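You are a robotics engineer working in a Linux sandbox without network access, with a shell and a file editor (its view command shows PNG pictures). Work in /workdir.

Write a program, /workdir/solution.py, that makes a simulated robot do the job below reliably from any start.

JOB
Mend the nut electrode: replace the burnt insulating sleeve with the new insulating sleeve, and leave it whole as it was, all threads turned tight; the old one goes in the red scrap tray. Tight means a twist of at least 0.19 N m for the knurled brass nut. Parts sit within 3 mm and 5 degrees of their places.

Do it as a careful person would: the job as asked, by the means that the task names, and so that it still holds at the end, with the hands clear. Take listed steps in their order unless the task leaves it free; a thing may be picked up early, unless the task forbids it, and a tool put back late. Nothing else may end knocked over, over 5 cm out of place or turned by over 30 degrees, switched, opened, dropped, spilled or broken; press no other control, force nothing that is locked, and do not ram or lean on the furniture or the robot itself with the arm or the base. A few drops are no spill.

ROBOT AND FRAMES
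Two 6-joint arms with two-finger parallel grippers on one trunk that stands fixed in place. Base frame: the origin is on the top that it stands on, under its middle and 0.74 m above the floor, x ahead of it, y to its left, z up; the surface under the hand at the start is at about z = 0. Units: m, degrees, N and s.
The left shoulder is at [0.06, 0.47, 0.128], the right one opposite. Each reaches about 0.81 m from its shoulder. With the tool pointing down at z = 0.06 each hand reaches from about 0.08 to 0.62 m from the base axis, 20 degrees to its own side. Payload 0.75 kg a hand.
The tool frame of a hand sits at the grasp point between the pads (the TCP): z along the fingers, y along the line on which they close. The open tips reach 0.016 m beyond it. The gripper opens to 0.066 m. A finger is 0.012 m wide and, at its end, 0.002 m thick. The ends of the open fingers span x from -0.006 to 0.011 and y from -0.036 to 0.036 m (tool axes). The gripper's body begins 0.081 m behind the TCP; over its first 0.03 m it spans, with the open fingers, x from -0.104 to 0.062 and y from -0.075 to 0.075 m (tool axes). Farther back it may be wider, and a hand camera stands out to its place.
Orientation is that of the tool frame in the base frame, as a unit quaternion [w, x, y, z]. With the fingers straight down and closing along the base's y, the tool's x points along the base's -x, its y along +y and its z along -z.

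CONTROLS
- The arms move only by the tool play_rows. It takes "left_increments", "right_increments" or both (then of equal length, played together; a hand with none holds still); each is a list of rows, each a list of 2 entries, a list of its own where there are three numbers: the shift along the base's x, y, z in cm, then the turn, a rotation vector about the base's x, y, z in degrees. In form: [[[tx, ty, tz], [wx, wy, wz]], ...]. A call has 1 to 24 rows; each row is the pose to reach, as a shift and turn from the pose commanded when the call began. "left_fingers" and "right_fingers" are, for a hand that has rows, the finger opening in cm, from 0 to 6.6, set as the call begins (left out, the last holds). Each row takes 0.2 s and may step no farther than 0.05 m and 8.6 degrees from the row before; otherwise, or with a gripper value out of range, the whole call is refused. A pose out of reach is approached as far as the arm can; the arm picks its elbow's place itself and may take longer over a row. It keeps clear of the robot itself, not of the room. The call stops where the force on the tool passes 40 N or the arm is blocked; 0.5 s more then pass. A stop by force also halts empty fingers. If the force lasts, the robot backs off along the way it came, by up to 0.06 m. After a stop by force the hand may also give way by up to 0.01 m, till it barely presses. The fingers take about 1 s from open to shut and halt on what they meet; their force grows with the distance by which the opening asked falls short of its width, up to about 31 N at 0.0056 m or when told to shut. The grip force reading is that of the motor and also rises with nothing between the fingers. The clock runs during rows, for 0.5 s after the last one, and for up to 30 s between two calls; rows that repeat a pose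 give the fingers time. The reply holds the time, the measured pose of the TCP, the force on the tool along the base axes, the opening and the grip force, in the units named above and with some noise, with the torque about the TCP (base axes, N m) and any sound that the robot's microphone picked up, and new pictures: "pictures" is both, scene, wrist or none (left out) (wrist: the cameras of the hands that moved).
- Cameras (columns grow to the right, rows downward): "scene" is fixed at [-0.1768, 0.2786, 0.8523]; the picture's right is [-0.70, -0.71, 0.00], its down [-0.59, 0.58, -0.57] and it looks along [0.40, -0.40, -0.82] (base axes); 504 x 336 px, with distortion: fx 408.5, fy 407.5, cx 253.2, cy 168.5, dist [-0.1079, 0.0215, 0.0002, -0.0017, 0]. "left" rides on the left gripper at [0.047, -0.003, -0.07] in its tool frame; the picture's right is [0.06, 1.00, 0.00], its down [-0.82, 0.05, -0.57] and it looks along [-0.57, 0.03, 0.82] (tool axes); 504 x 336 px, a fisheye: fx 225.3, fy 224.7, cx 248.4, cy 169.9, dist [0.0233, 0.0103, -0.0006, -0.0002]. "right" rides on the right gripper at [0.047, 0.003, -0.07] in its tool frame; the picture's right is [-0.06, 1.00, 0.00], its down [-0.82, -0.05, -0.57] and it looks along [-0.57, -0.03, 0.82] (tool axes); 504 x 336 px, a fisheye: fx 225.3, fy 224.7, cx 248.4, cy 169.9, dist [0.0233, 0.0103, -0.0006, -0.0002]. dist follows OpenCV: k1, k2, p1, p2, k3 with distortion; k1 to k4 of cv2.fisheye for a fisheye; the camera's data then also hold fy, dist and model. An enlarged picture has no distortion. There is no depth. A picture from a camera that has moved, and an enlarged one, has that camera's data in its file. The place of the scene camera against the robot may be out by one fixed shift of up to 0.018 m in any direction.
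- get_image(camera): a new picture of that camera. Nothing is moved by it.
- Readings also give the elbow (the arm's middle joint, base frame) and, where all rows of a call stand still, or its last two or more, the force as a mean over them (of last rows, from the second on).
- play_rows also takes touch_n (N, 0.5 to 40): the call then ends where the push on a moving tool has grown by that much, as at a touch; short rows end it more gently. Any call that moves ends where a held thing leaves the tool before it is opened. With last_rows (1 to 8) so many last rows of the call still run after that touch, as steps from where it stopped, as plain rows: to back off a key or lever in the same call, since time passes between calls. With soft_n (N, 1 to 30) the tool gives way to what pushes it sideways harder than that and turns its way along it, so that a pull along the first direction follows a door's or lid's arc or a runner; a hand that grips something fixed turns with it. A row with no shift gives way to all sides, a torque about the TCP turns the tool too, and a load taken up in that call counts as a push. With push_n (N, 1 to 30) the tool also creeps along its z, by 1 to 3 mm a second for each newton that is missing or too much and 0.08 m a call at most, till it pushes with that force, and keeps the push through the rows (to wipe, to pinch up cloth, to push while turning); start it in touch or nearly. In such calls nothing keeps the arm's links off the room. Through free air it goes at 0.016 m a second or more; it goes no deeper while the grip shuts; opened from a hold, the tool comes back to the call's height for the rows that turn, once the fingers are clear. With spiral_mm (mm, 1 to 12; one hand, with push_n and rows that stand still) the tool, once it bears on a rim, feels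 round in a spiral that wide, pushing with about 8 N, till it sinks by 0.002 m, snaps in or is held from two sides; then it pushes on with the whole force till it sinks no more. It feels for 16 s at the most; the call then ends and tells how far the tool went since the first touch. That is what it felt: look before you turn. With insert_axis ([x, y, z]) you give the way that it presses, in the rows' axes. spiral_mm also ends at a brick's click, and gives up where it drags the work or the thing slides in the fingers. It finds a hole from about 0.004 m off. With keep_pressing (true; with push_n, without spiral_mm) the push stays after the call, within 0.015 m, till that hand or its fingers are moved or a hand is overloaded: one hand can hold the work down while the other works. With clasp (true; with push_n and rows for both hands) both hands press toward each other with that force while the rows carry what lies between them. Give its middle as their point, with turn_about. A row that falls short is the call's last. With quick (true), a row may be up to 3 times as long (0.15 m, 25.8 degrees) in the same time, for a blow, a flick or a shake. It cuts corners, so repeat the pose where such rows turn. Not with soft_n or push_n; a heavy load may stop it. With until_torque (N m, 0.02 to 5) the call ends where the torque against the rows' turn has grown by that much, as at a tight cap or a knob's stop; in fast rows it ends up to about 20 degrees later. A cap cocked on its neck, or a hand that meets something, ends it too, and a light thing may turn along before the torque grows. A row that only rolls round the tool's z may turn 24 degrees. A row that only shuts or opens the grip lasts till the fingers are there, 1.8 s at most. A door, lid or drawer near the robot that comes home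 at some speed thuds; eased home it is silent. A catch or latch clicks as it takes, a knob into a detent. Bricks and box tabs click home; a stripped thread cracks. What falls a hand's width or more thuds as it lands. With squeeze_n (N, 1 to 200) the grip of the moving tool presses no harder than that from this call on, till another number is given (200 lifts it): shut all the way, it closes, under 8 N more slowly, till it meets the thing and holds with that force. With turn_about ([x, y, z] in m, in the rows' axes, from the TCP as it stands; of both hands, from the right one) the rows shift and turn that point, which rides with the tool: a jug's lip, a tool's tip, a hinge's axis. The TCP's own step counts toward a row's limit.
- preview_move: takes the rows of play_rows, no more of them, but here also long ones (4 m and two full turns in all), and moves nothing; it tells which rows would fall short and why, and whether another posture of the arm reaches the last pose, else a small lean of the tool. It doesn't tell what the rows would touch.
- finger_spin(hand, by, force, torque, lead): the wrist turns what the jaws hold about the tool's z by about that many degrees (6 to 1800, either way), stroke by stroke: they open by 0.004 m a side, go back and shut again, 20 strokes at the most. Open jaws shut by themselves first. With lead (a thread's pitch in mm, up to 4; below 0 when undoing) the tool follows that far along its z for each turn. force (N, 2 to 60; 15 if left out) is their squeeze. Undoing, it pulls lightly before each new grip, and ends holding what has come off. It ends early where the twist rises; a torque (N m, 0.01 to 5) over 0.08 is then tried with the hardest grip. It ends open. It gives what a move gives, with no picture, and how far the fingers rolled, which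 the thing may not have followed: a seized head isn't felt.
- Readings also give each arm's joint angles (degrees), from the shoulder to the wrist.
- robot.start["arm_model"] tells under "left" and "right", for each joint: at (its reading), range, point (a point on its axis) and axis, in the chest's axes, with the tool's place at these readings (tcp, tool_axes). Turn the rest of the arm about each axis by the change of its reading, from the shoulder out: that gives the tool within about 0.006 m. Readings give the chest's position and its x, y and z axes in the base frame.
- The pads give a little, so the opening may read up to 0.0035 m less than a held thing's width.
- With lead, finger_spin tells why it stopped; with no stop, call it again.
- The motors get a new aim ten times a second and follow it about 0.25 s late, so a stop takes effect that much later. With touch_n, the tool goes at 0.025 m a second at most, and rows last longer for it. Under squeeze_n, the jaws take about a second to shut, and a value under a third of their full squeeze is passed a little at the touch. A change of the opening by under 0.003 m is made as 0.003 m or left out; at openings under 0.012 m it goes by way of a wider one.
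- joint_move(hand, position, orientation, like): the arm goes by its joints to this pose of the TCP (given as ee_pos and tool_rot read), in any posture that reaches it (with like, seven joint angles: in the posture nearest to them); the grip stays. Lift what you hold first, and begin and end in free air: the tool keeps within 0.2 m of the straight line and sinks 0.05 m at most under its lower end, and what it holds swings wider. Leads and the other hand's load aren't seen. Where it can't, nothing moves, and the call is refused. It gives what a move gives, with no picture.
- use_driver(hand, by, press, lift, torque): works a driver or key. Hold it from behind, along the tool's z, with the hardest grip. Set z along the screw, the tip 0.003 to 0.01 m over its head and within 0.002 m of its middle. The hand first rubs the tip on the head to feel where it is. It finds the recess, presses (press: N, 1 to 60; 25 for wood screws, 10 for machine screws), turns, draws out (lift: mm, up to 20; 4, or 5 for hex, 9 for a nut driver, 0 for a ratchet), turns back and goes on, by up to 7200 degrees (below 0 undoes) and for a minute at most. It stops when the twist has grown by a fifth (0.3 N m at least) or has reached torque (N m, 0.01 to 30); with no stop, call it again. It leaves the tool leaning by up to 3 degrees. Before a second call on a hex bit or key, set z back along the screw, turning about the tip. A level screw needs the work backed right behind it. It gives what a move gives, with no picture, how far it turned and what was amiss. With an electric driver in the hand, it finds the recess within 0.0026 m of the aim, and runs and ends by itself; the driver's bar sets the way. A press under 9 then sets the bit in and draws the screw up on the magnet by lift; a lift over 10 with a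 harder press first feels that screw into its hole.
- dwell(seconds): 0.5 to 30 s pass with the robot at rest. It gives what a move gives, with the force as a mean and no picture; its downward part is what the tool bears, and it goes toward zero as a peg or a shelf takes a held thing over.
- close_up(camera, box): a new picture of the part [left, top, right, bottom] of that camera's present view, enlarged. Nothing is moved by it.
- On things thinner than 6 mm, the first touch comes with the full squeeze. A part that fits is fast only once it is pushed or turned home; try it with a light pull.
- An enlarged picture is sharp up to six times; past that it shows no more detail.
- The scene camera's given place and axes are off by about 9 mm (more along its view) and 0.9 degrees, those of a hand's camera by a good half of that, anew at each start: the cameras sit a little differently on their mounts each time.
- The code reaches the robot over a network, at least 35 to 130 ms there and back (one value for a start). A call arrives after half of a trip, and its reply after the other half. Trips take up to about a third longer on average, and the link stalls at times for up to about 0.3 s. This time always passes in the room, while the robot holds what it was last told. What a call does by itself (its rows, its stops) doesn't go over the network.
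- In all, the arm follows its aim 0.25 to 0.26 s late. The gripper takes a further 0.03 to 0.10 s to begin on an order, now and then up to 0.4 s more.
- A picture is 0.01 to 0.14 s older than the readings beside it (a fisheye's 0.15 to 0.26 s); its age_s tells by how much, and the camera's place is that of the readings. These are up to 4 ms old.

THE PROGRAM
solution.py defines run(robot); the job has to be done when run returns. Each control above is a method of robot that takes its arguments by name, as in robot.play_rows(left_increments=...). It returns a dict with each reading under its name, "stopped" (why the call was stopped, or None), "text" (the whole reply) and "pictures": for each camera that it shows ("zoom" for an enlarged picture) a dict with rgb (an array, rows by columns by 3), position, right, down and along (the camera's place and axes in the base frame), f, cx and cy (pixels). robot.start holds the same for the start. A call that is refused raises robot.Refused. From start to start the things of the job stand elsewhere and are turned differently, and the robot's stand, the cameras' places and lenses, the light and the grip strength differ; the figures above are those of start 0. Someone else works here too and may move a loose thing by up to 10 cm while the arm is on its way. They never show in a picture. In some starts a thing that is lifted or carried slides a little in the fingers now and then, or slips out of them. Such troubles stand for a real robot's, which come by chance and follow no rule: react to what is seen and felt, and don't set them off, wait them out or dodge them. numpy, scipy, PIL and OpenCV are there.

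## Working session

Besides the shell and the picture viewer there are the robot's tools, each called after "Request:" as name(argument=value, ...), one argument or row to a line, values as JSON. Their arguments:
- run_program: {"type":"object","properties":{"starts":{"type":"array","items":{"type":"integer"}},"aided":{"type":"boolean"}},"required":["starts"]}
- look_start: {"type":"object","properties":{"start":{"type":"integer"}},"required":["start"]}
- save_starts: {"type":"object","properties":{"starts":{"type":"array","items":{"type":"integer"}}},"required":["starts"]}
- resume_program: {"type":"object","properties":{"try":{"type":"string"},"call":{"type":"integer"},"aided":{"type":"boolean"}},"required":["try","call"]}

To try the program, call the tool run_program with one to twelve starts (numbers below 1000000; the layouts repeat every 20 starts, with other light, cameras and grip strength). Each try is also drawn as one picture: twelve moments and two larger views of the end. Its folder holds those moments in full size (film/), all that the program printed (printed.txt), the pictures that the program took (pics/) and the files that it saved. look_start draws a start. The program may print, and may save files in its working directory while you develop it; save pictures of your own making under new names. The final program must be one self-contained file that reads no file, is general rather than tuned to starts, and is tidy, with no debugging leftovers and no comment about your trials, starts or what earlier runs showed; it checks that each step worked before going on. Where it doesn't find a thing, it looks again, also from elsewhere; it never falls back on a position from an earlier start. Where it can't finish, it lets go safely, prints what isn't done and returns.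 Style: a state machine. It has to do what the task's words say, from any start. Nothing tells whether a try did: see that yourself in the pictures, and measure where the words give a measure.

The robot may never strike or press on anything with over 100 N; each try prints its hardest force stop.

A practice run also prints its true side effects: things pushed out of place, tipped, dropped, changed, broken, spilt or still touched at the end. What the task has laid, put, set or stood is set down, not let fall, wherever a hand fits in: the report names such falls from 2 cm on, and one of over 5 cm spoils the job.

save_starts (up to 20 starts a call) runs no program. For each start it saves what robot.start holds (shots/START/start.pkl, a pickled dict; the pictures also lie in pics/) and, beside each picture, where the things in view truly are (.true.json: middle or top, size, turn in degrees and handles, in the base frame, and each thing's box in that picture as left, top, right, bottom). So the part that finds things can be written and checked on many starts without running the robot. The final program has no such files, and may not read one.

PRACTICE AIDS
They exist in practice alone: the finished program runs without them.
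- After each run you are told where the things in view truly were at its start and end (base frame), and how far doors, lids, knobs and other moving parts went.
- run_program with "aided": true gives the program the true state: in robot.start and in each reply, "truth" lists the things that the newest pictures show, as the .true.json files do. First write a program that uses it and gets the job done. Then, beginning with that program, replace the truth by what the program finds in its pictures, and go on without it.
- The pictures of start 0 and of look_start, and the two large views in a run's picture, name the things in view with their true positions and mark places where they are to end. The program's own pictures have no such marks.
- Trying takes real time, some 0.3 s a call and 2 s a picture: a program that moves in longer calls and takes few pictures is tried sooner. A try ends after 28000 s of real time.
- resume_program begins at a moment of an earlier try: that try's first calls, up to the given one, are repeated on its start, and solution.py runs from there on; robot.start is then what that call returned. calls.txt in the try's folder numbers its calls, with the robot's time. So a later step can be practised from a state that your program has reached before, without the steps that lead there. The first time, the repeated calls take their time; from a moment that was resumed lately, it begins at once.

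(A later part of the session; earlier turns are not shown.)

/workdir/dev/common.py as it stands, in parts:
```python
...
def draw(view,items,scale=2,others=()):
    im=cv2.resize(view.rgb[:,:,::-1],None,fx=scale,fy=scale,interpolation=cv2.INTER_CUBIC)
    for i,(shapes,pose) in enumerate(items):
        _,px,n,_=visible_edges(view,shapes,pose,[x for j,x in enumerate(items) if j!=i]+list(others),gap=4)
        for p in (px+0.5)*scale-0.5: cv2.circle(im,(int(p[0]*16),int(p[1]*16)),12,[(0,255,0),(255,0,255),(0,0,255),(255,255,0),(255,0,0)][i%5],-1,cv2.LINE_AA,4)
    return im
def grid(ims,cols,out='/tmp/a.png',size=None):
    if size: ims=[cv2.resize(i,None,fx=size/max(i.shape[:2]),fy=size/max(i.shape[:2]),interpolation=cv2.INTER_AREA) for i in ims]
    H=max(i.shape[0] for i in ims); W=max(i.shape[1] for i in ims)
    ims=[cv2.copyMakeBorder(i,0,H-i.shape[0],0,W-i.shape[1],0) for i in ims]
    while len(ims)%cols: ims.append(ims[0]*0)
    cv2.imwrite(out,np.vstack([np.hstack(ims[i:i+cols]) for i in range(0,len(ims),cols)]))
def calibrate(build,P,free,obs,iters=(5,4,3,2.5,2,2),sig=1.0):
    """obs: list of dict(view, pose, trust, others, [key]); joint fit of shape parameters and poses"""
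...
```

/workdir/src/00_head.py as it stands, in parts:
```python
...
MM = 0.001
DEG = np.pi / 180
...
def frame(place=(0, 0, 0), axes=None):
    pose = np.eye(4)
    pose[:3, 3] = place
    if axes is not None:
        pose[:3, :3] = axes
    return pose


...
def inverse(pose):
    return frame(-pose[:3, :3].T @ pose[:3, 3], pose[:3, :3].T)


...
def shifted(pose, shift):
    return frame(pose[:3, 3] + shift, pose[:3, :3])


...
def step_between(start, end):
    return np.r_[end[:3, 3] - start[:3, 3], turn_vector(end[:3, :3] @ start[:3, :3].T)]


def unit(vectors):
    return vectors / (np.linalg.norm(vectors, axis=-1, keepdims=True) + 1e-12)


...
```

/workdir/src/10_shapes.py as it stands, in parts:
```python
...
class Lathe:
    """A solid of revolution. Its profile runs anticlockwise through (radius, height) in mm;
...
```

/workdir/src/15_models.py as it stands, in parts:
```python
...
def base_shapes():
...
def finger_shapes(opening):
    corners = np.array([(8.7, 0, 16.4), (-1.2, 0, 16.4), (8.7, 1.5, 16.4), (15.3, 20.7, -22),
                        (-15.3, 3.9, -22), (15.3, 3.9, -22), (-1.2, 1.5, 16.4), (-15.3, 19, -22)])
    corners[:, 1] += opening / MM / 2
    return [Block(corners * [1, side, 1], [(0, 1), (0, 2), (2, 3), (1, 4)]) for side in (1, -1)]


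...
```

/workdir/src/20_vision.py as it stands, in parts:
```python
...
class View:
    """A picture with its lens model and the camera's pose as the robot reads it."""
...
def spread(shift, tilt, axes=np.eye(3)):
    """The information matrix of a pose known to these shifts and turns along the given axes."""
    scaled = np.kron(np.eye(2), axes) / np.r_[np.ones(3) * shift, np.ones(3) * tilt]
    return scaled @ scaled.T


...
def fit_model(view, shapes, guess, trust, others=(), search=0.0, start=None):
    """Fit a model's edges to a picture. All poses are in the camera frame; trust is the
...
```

View /tmp/a.png

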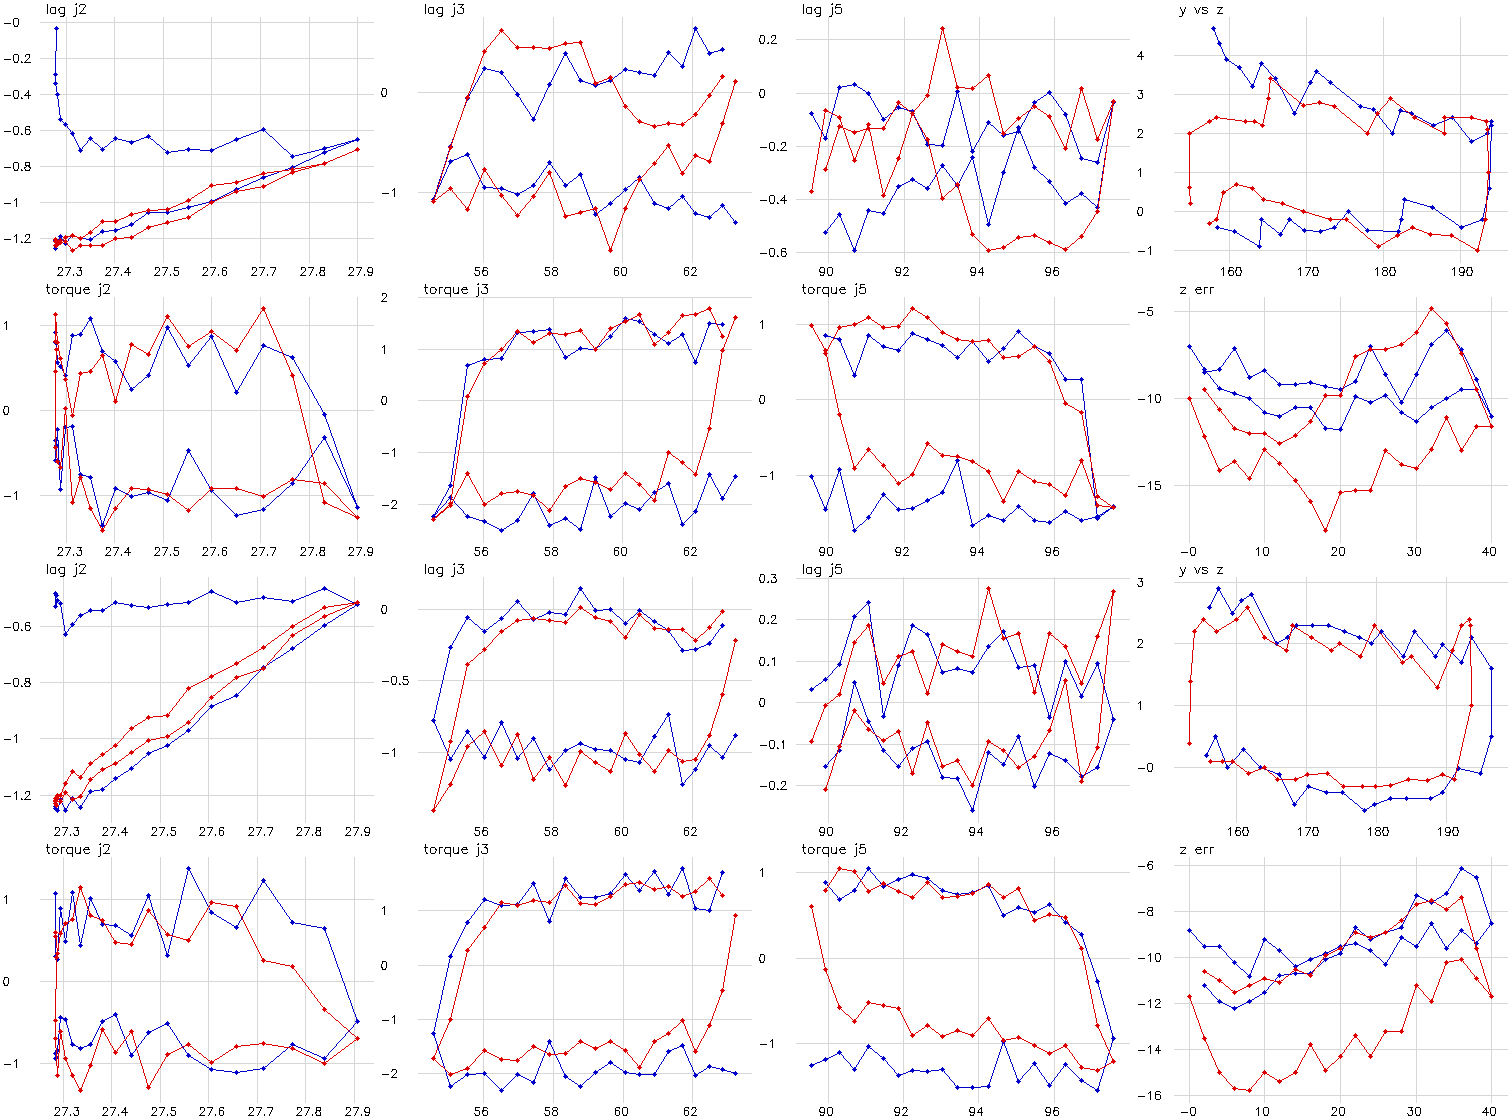

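```bash
cd /workdir; cat > dev/m1.py <<'EOF'
exec(open('/workdir/dev/common.py').read())
LG={r:pickle.load(open(f'runs/{r}_start0/log.pkl','rb')) for r in ('010','011','012')}
def ob(run,i):
    n,k,r,c=LG[run][i]; a=c[k['camera']]
    return dict(view=View(r['pictures']['zoom']),cam=a['camera'],E=c['E'],fingers=(finger_shapes(a['opening']),inverse(a['mount'])),truth={t['name']:t for t in r['truth']},c=c,i=i)
def from_truth(o,name):
    t=o['truth'][name]; p=np.array(t['centre'])+o['E'][:3,3]-[0.25,0.02,0]; p[2]-=t['size'][2]/2
    return inverse(o['cam'])@frame(p)
def base(P,o):
    s=base_shapes(); s[2]=Lathe([(0,25.4),(P['r'],25.4),(P['r'],P['z']),(P['rt'],P['z'],0),(P['rt'],P['zt']),(P['rt']-2,70,0),(P['rc'],70),(P['rb'],70-P['hc']),(P['rb'],50,0),(0,50)])
    return s
if __name__=='__main__':
    obs=[ob('012',i) for i in (168,171,190,192,194,198)]
    P=dict(r=19,z=52,rt=16.3,zt=68,rc=10.6,rb=9.6,hc=1)
    for o in obs:
        g=inverse(o['cam'])@o['E']; o['others']=[o['fingers']]; o['trust']=spread(1*MM,0.5*DEG)
        o['pose']=fit_model(o['view'],base(P,o),g,o['trust'],o['others'],search=0.003).pose; print(step_between(g,o['pose'])*1000)
    P=calibrate(base,P,list(P),obs,iters=(9,7,5,4,3,2.5,2))
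    grid([draw(o['view'],[(base(P,o),o['pose'])],1,o['others']) for o in obs],3)
EOF
python3 dev/m1.py
```

```text
[-0.061 -0.414 -0.216  3.583  2.129  2.466]
[  0.023  -0.772  -1.048   7.548 -12.444 -11.962]
[-0.171  0.109  0.147 -4.82  -3.443 -1.68 ]
[-0.616 -0.213  0.244  1.679  1.156  1.575]
[-1.176  1.228 -0.142 -2.479  3.495  2.323]
[ -2.965  -0.541   0.449 -13.789   5.292  -7.72 ]
reach 9 support 0.572 min 0.395
reach 7 support 0.605 min 0.441
reach 5 support 0.649 min 0.477
reach 4 support 0.678 min 0.490
reach 3 support 0.706 min 0.531
reach 2.5 support 0.724 min 0.555
reach 2 support 0.740 min 0.574
{'r': (19.63, 0.02), 'z': (51.87, 0.05), 'rt': (16.64, 0.02), 'zt': (68.63, 0.05), 'rc': (10.07, 0.03), 'rb': (9.63, 0.03), 'hc': (1.04, 0.04)}
```

View /tmp/a.png

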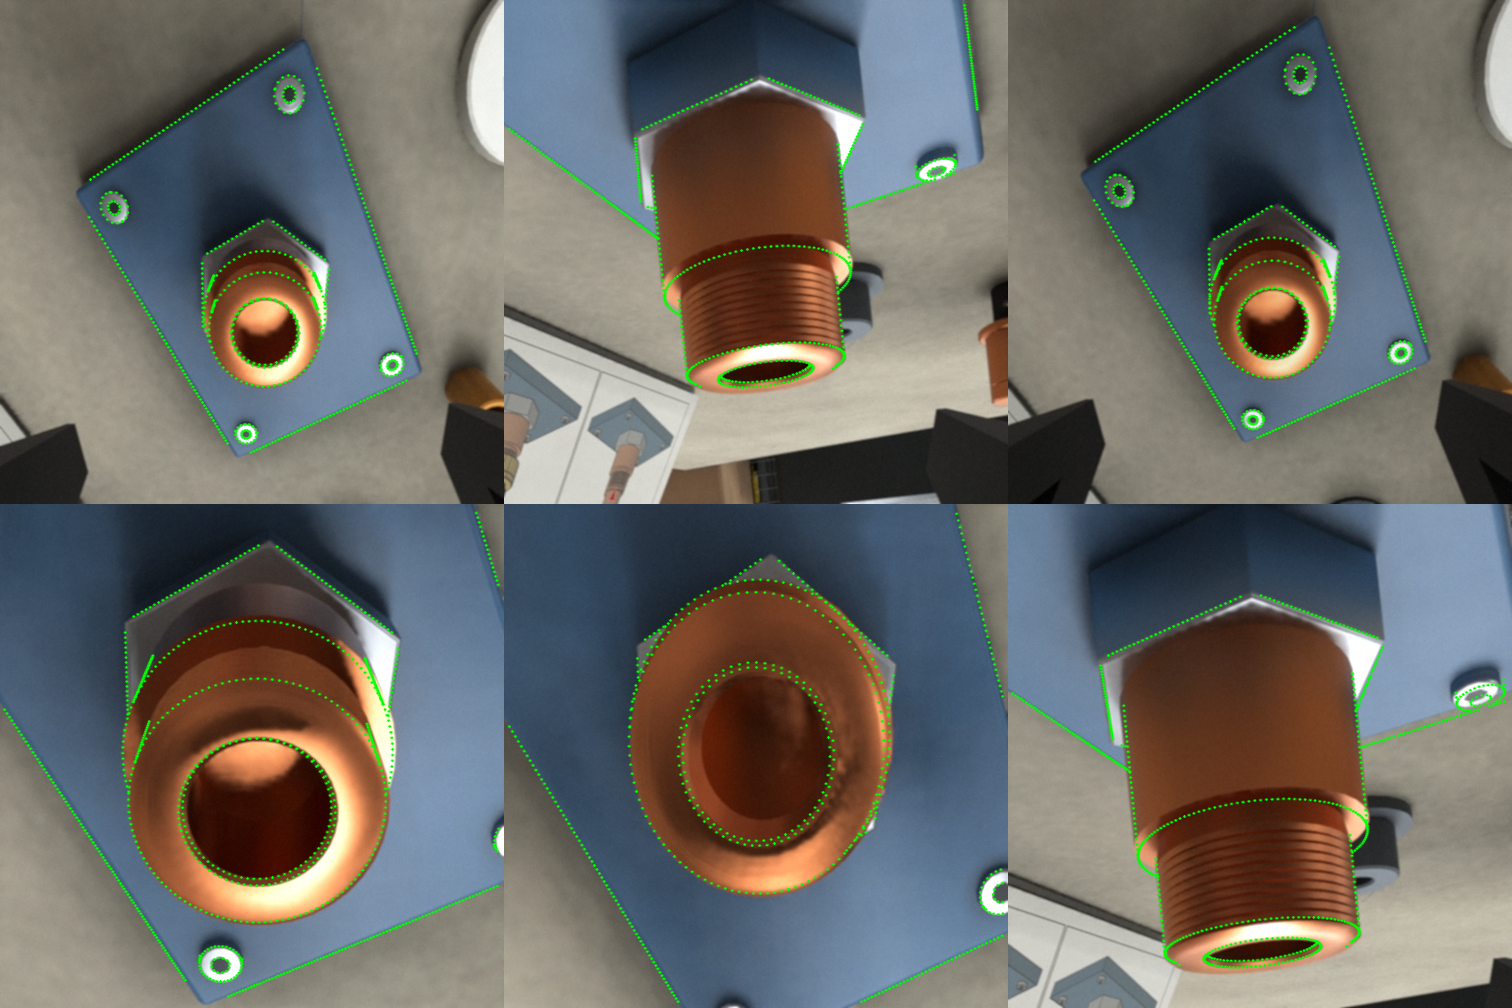

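```bash
cd /workdir; cat > dev/m2.py <<'EOF'
exec(open('/workdir/dev/m1.py').read().split("if __name__")[0])
def base(P,o):
    s=base_shapes(); s[2]=Lathe([(0,25.4),(P['r'],25.4,0),(P['r'],P['z']),(P['rt'],P['z'],0),(P['rt'],P['zt']),(P['rt']-1,70,0),(P['rb']+0.8,70,0),(P['rb'],69.2),(P['rb'],50,0),(0,50)])
    return s
def ring(P,o): return [Lathe([(P['rb'],1.2,0),(P['rcb'],0),(P['r']-0.8,0,0),(P['r'],P['z0']),(P['r'],P['z1']),(P['r']-0.8,P['h'],0),(P['rc'],P['h']),(P['rb'],P['h']-1.2,0)])]
def nut(P,o): return [Lathe([(P['ri'],0),(P['r'],P['z0']),(P['r'],P['h']),(P['rb'],P['h']),(P['rb'],P['zl']),(P['ri'],P['zl'],0)])]
def head(P,o): return [Lathe([(9.9,0),(P['rf'],P['z0']),(P['rf'],P['zf']),(P['r'],P['zf'],0),(P['r'],P['z1']),(P['rt'],P['h']),(P['rc'],P['h']),(P['rb'],P['h']-0.8),(P['rb'],25,0),(9.9,25,0)])]
def pin(P,o): return [Lathe([(0,0),(P['r0'],0),(P['rl'],P['z0'],0),(P['rl'],20,0),(P['rc'],P['zb']),(P['rc'],P['zc']),(P['r'],P['zc'],0),(P['r'],P['zt'],0),(P['rt'],P['h']),(0,P['h'])])]
def sleeve(P,o): return [Lathe([(P['rb'],0,0),(P['r'],0.5),(P['r'],P['z1']),(P['rc'],38),(P['rb'],37.3,0)])]
def holder(P,o): return [Lathe([(0,0),(P['rf'],0,0),(P['rf'],P['zf']),(P['r'],P['zf']),(P['r'],P['h']),(P['rb'],P['h']),(P['rb'],4,0),(0,4)])]
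J={'base':(base,dict(r=19.5,z=50,rt=16.6,zt=68.8,rb=9.7),None,[('012',i) for i in (168,171,190,192,194,198)]),
'ring':(ring,dict(r=26,z0=0.8,z1=12.3,h=13.2,rb=14.1,rc=15,rcb=15.2),'white spatter ring',[('010',18),('010',21),('010',28),('010',30),('011',35),('011',37)]),
'nut':(nut,dict(r=21.9,z0=0.3,h=20,rb=14.4,zl=13.5,ri=17.2),'knurled brass nut',[('010',95),('010',103),('010',105),('012',103),('012',106),('012',108)]),
'head':(head,dict(rf=16.5,z0=0.5,zf=3.3,r=13.5,z1=33.1,rt=12.5,h=34.1,rc=5.9,rb=5.2),'copper head',[('010',120),('010',127),('010',129),('012',132),('012',135),('012',137)]),
'pin':(pin,dict(r0=4.5,rl=5.9,z0=2,rc=9,zb=20.5,zc=25,r=4.55,zt=49,rt=2,h=56),'black guide pin',[('010',i) for i in (135,138,142,146,148,157)]),
'sleeve':(sleeve,dict(r=9,z1=37.8,rb=6.5,rc=7.2),'burnt insulating sleeve',[('010',i) for i in (142,160,162,163)]),
'holder':(holder,dict(rf=22,zf=3,r=15,h=21.3,rb=6.7),'pin holder',[('010',i) for i in (145,148,154,157,45,69)])}
ims=[]
for key in sys.argv[1:]:
    build,P,name,ids=J[key]; obs=[ob(*x) for x in ids]
    for o in obs:
        g=from_truth(o,name) if name else inverse(o['cam'])@o['E']; side='side' in o['c']['note']
        o['others']=[o['fingers']]; o['trust']=spread((6 if side else 2)*MM,(1.5 if name else 0.5)*DEG)
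        if side: a=o['c']['left']; o['others']=[(finger_shapes(a['opening']),inverse(o['cam'])@a['tool'])]
        if key=='holder' and o['i']>100: o['others'].append((pin(J['pin'][1],o),from_truth(o,'black guide pin')))
        o['pose']=max((fit_model(o['view'],build(P,o),g,o['trust'],o['others'],search=0.008,start=shifted(g,unit(g[:3,3])*d*MM)) for d in (-4,-2,0,2,4)),key=lambda f:f.support).pose; print(step_between(g,o['pose'])*1000)
    P=calibrate(build,P,list(P),obs,iters=(5,4,3,2.5,2),sig=0.3)
    ims+=[draw(o['view'],[(build(P,o),o['pose'])],1,o['others']) for o in obs]
grid([(255*(i/255.)**0.7).astype(np.uint8) for i in ims],4,size=378)
EOF
python3 dev/m2.py base >/tmp/o; tail -2 /tmp/o; python3 dev/m2.py ring nut head | grep -v 'reach [345]'
```

```text
reach 2 support 0.853 min 0.677
{'r': (19.88, 0.02), 'z': (50.16, 0.04), 'rt': (16.7, 0.01), 'zt': (69.04, 0.04), 'rb': (9.84, 0.03)}
[-0.111 -0.594 -0.308 11.009  0.951  0.597]
[-0.301 -0.958 -1.818  0.612  0.792  0.551]
[-0.717 -1.4   -1.187 -1.435 -0.263 -0.172]
[-0.372 -1.119 -1.085 -3.319 -0.557 -0.367]
[  0.737   2.279  -5.468  15.202   9.5   -15.36 ]
[ -1.325  -0.293  -0.772  13.472  11.042 -17.459]
reach 2.5 support 0.874 min 0.710
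reach 2 support 0.880 min 0.717
{'r': (26.02, 0.15), 'z0': (0.8, 0.07), 'z1': (12.29, 0.09), 'h': (13.37, 0.1), 'rb': (14.1, 0.3), 'rc': (15.04, 0.09), 'rcb': (14.86, 0.1)}
[  1.153  -2.178   0.394 -17.513 -30.479 -21.136]
[  1.475  -2.309  -0.543 -12.418 -30.237 -21.244]
[  1.403  -1.712  -0.907 -28.901 -12.157  -8.349]
[ -0.944  -0.775  -1.979 -14.161   3.528   2.612]
[ -0.146  -1.293   0.876 -33.575  18.434 -20.439]
[ -2.151  -1.099  -1.394   2.286  14.979 -21.792]
reach 2.5 support 0.656 min 0.540
reach 2 support 0.659 min 0.540
{'r': (21.89, 0.12), 'z0': (0.49, 0.05), 'h': (20.03, 0.12), 'rb': (14.28, 0.08), 'zl': (13.57, 0.1), 'ri': (17.34, 0.1)}
[  2.923   0.795   0.696 -20.804  -3.901  -2.526]
[  4.111   0.626   0.697 -21.526   2.384   1.836]
[  3.893   1.187   0.209 -26.776   3.319   2.52 ]
[ -0.273  -0.399  -0.322 -25.488  -8.183  -5.483]
[ -2.925  -1.327  -0.171 -14.587  13.414 -16.522]
[ -2.755  -1.483   0.618  13.155  17.624 -27.641]
reach 2.5 support 0.762 min 0.561
reach 2 support 0.765 min 0.563
{'rf': (16.3, 0.07), 'z0': (0.58, 0.04), 'zf': (3.35, 0.04), 'r': (13.64, 0.06), 'z1': (33.03, 0.12), 'rt': (12.83, 0.05), 'h': (34.11, 0.12), 'rc': (5.79, 0.03), 'rb': (5.52, 0.04)}
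```

View /tmp/a.png

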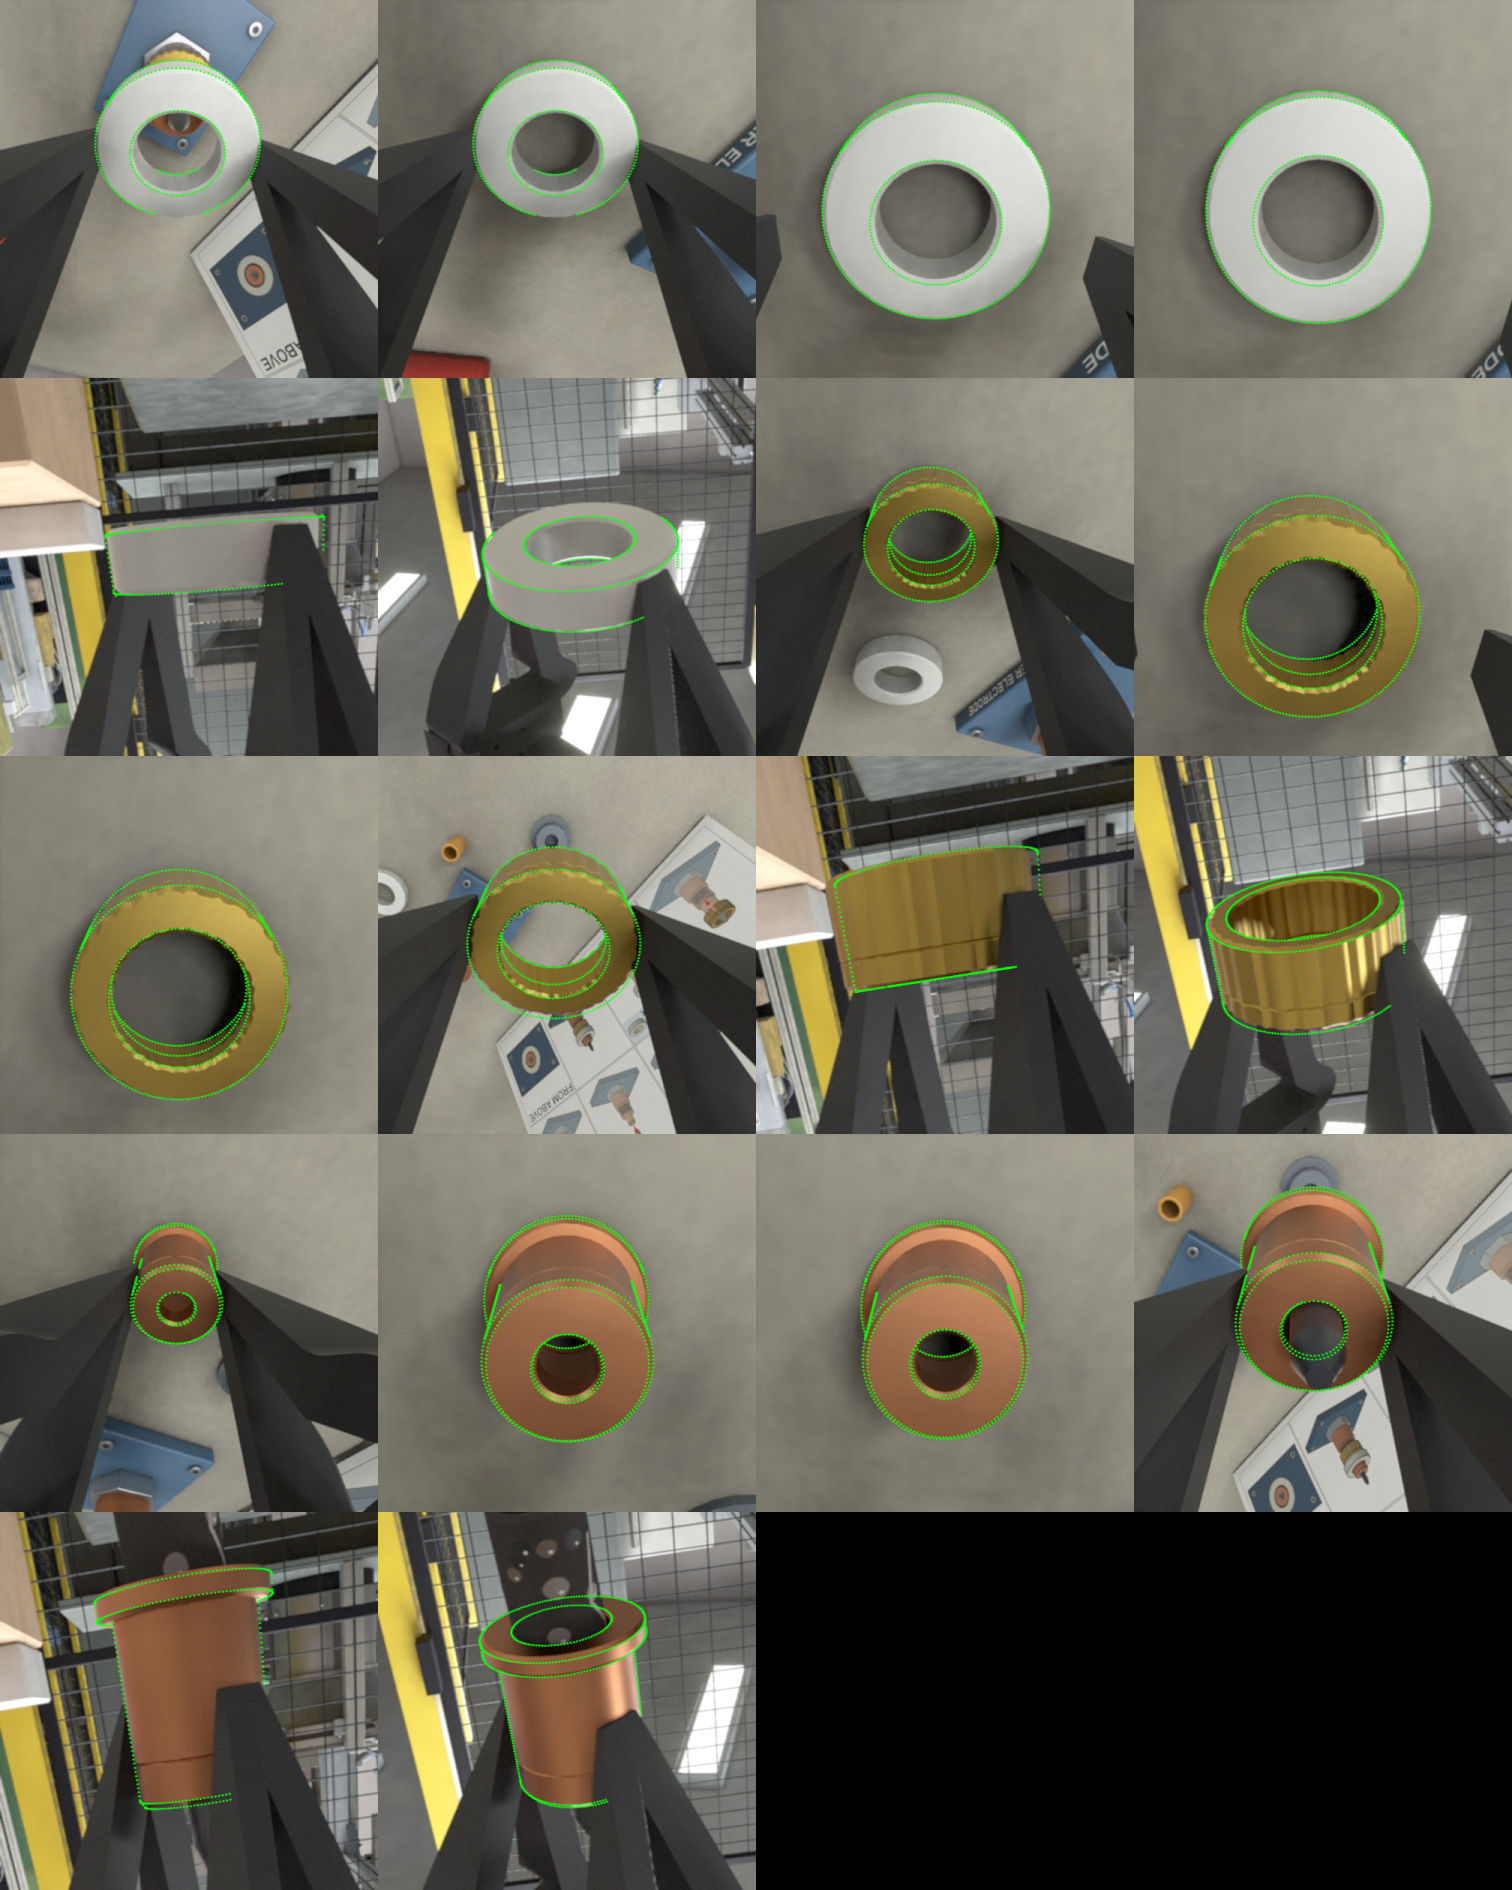

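```bash
cd /workdir; sed -i 's/(1.5 if name else 0.5)/(1.5 if side else 0.4)/' dev/m2.py; python3 dev/m2.py pin sleeve holder | grep -v 'reach [345]'
```

```text
[ 0.554 -0.072 -0.258 -4.87  -2.135 -1.46 ]
[ 0.42  -0.226 -0.366 -5.018 -0.277 -0.137]
[ 0.612 -0.417 -0.312  1.736  3.923  2.721]
[ 2.933  1.727  1.142 -3.338  1.31   0.935]
[ 2.43   2.857 -1.979  0.4   -3.112 -2.181]
[ 2.708  1.003  1.3   -0.885 -0.965 -0.674]
reach 2.5 support 0.864 min 0.701
reach 2 support 0.878 min 0.726
{'r0': (4.5, 0.3), 'rl': (5.9, 0.3), 'z0': (2.0, 0.3), 'rc': (9.01, 0.06), 'zb': (20.1, 0.21), 'zc': (25.29, 0.19), 'r': (4.52, 0.03), 'zt': (49.34, 0.19), 'rt': (1.99, 0.02), 'h': (55.81, 0.19)}
[ 0.204 -0.46  -1.072  0.798  0.636  0.439]
[-0.106 -1.01   0.21   0.237 -0.137 -0.097]
[ 0.009 -1.254 -0.186  1.406  1.124  0.77 ]
[ 0.197 -0.666 -0.283  0.417  4.755  3.302]
reach 2.5 support 0.717 min 0.684
reach 2 support 0.710 min 0.658
{'r': (9.03, 0.07), 'z1': (37.36, 0.15), 'rb': (6.5, 0.3), 'rc': (7.13, 0.07)}
[ 2.288  1.418  0.156 -7.914  1.456  1.068]
[ 2.366  1.152  0.222 -7.577  1.294  0.983]
[ 2.459  1.156 -0.687 -1.36   0.872  0.633]
[ 2.364  1.081 -0.052 -4.828  1.367  1.004]
[-2.994 -1.849 -0.598 -0.267  1.004  0.698]
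[-3.707 -1.614 -0.319 -1.334  0.284  0.21 ]
reach 2.5 support 0.599 min 0.523
reach 2 support 0.593 min 0.505
{'rf': (22.02, 0.11), 'zf': (3.07, 0.23), 'r': (15.08, 0.08), 'h': (21.21, 0.22), 'rb': (6.64, 0.05)}
```

View /tmp/a.png

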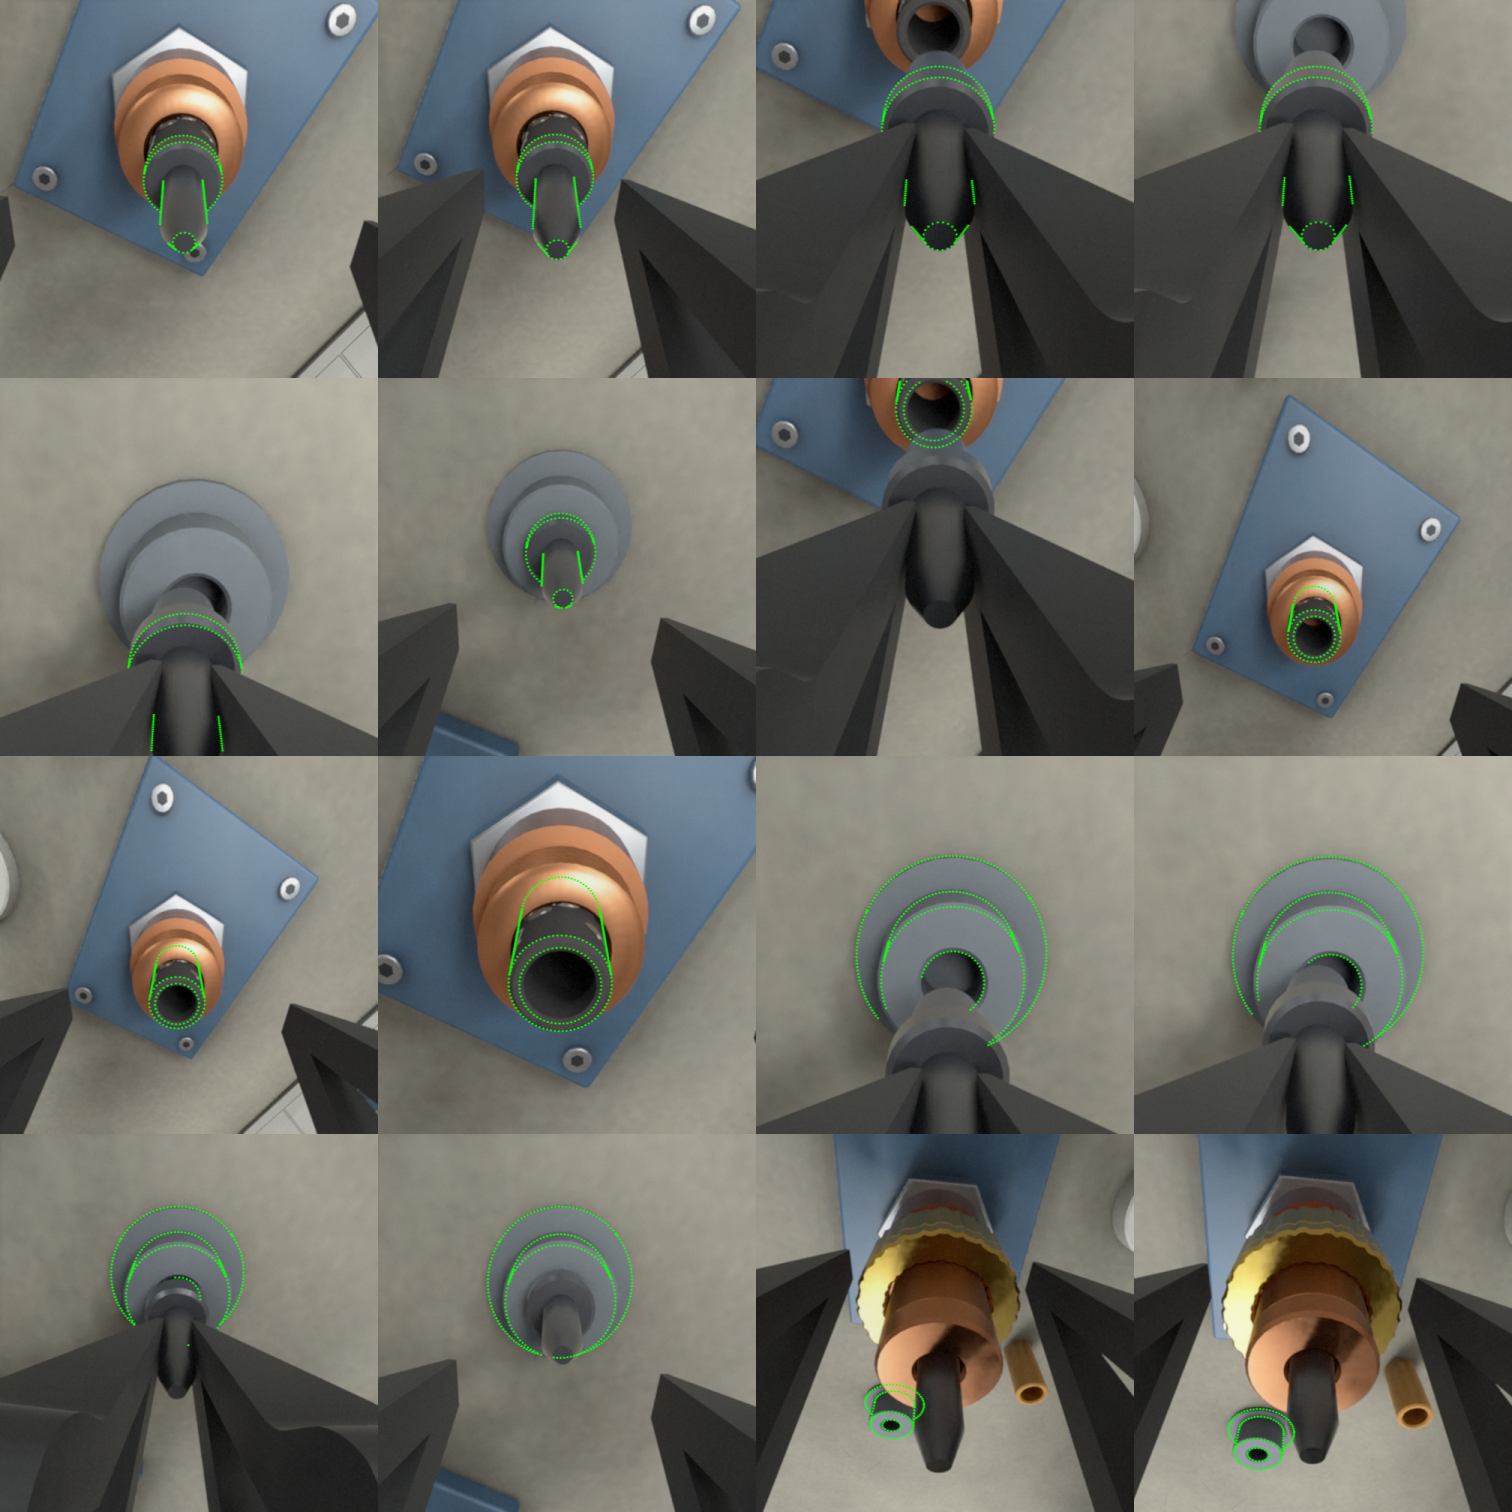

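```bash
cd /workdir; python3 - <<'EOF'
s=open('dev/m2.py').read()
s=s.replace("(P['r0'],0),(P['rl'],P['z0'],0),(P['rl'],20,0)","(4.5,0,0),(P['rl'],P['z0']),(P['rl'],20,0)").replace("(P['r'],P['zc'],0),(P['r'],P['zt'],0)","(P['r'],P['zc']),(P['r'],P['zt'],0)")
s=s.replace("dict(r0=4.5,rl=5.9,z0=2,rc=9,zb=20.5,zc=25","dict(rl=5.9,z0=1,rc=9,zb=20.2,zc=23")
s=s.replace("grid([(255*(i/255.)**0.7).astype(np.uint8) for i in ims],4,size=378)","grid([(255*(i/255.)**0.5).astype(np.uint8) for i in ims],3,size=504)")
open('dev/m2.py','w').write(s)
EOF
python3 dev/m2.py pin | grep -v 'reach [345]'
```

```text
[ 0.525 -0.46  -0.178  2.038 -2.586 -1.828]
[ 0.384 -0.61  -0.24   2.461 -1.153 -0.827]
[ 0.554 -0.298 -0.617 -0.654  3.309  2.306]
[ 2.523  2.782  3.693 -2.958  3.642  2.556]
[2.105 1.985 2.633 0.64  1.807 1.258]
[ 2.691  0.904  1.516 -0.049 -1.378 -0.972]
reach 2.5 support 0.590 min 0.428
reach 2 support 0.592 min 0.428
{'rl': (5.98, 0.08), 'z0': (1.02, 0.27), 'rc': (9.03, 0.06), 'zb': (20.17, 0.19), 'zc': (23.05, 0.19), 'r': (4.55, 0.03), 'zt': (49.08, 0.21), 'rt': (1.99, 0.03), 'h': (55.86, 0.2)}
```

View /tmp/a.png

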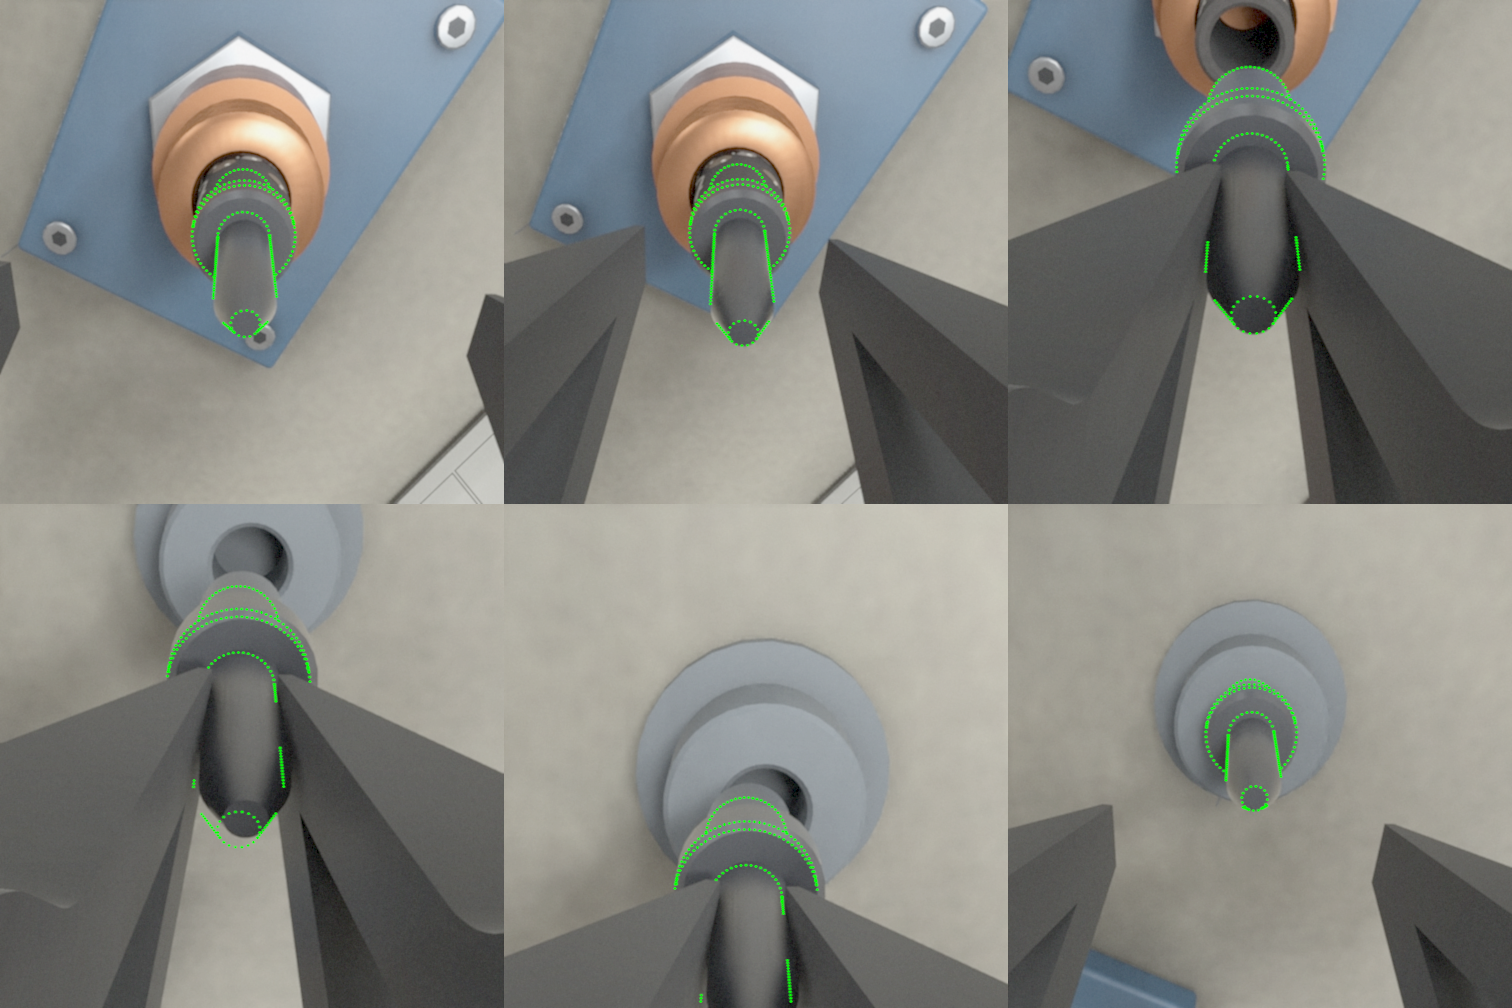

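```bash
cd /workdir; cat > dev/s1.py <<'EOF'
exec(open('/workdir/dev/common.py').read())
ims=[]
for s in range(20):
    st=pickle.load(open(f'shots/{s}/start.pkl','rb')); im=st['pictures'][sys.argv[1]]['rgb'][:,:,::-1].copy(); cv2.putText(im,str(s),(5,25),0,0.9,(0,255,255),2); ims.append(im)
grid(ims,4,size=378)
EOF
python3 dev/s1.py scene; cp /tmp/a.png /tmp/b.png; python3 dev/s1.py left
```

```text
(no output)
```

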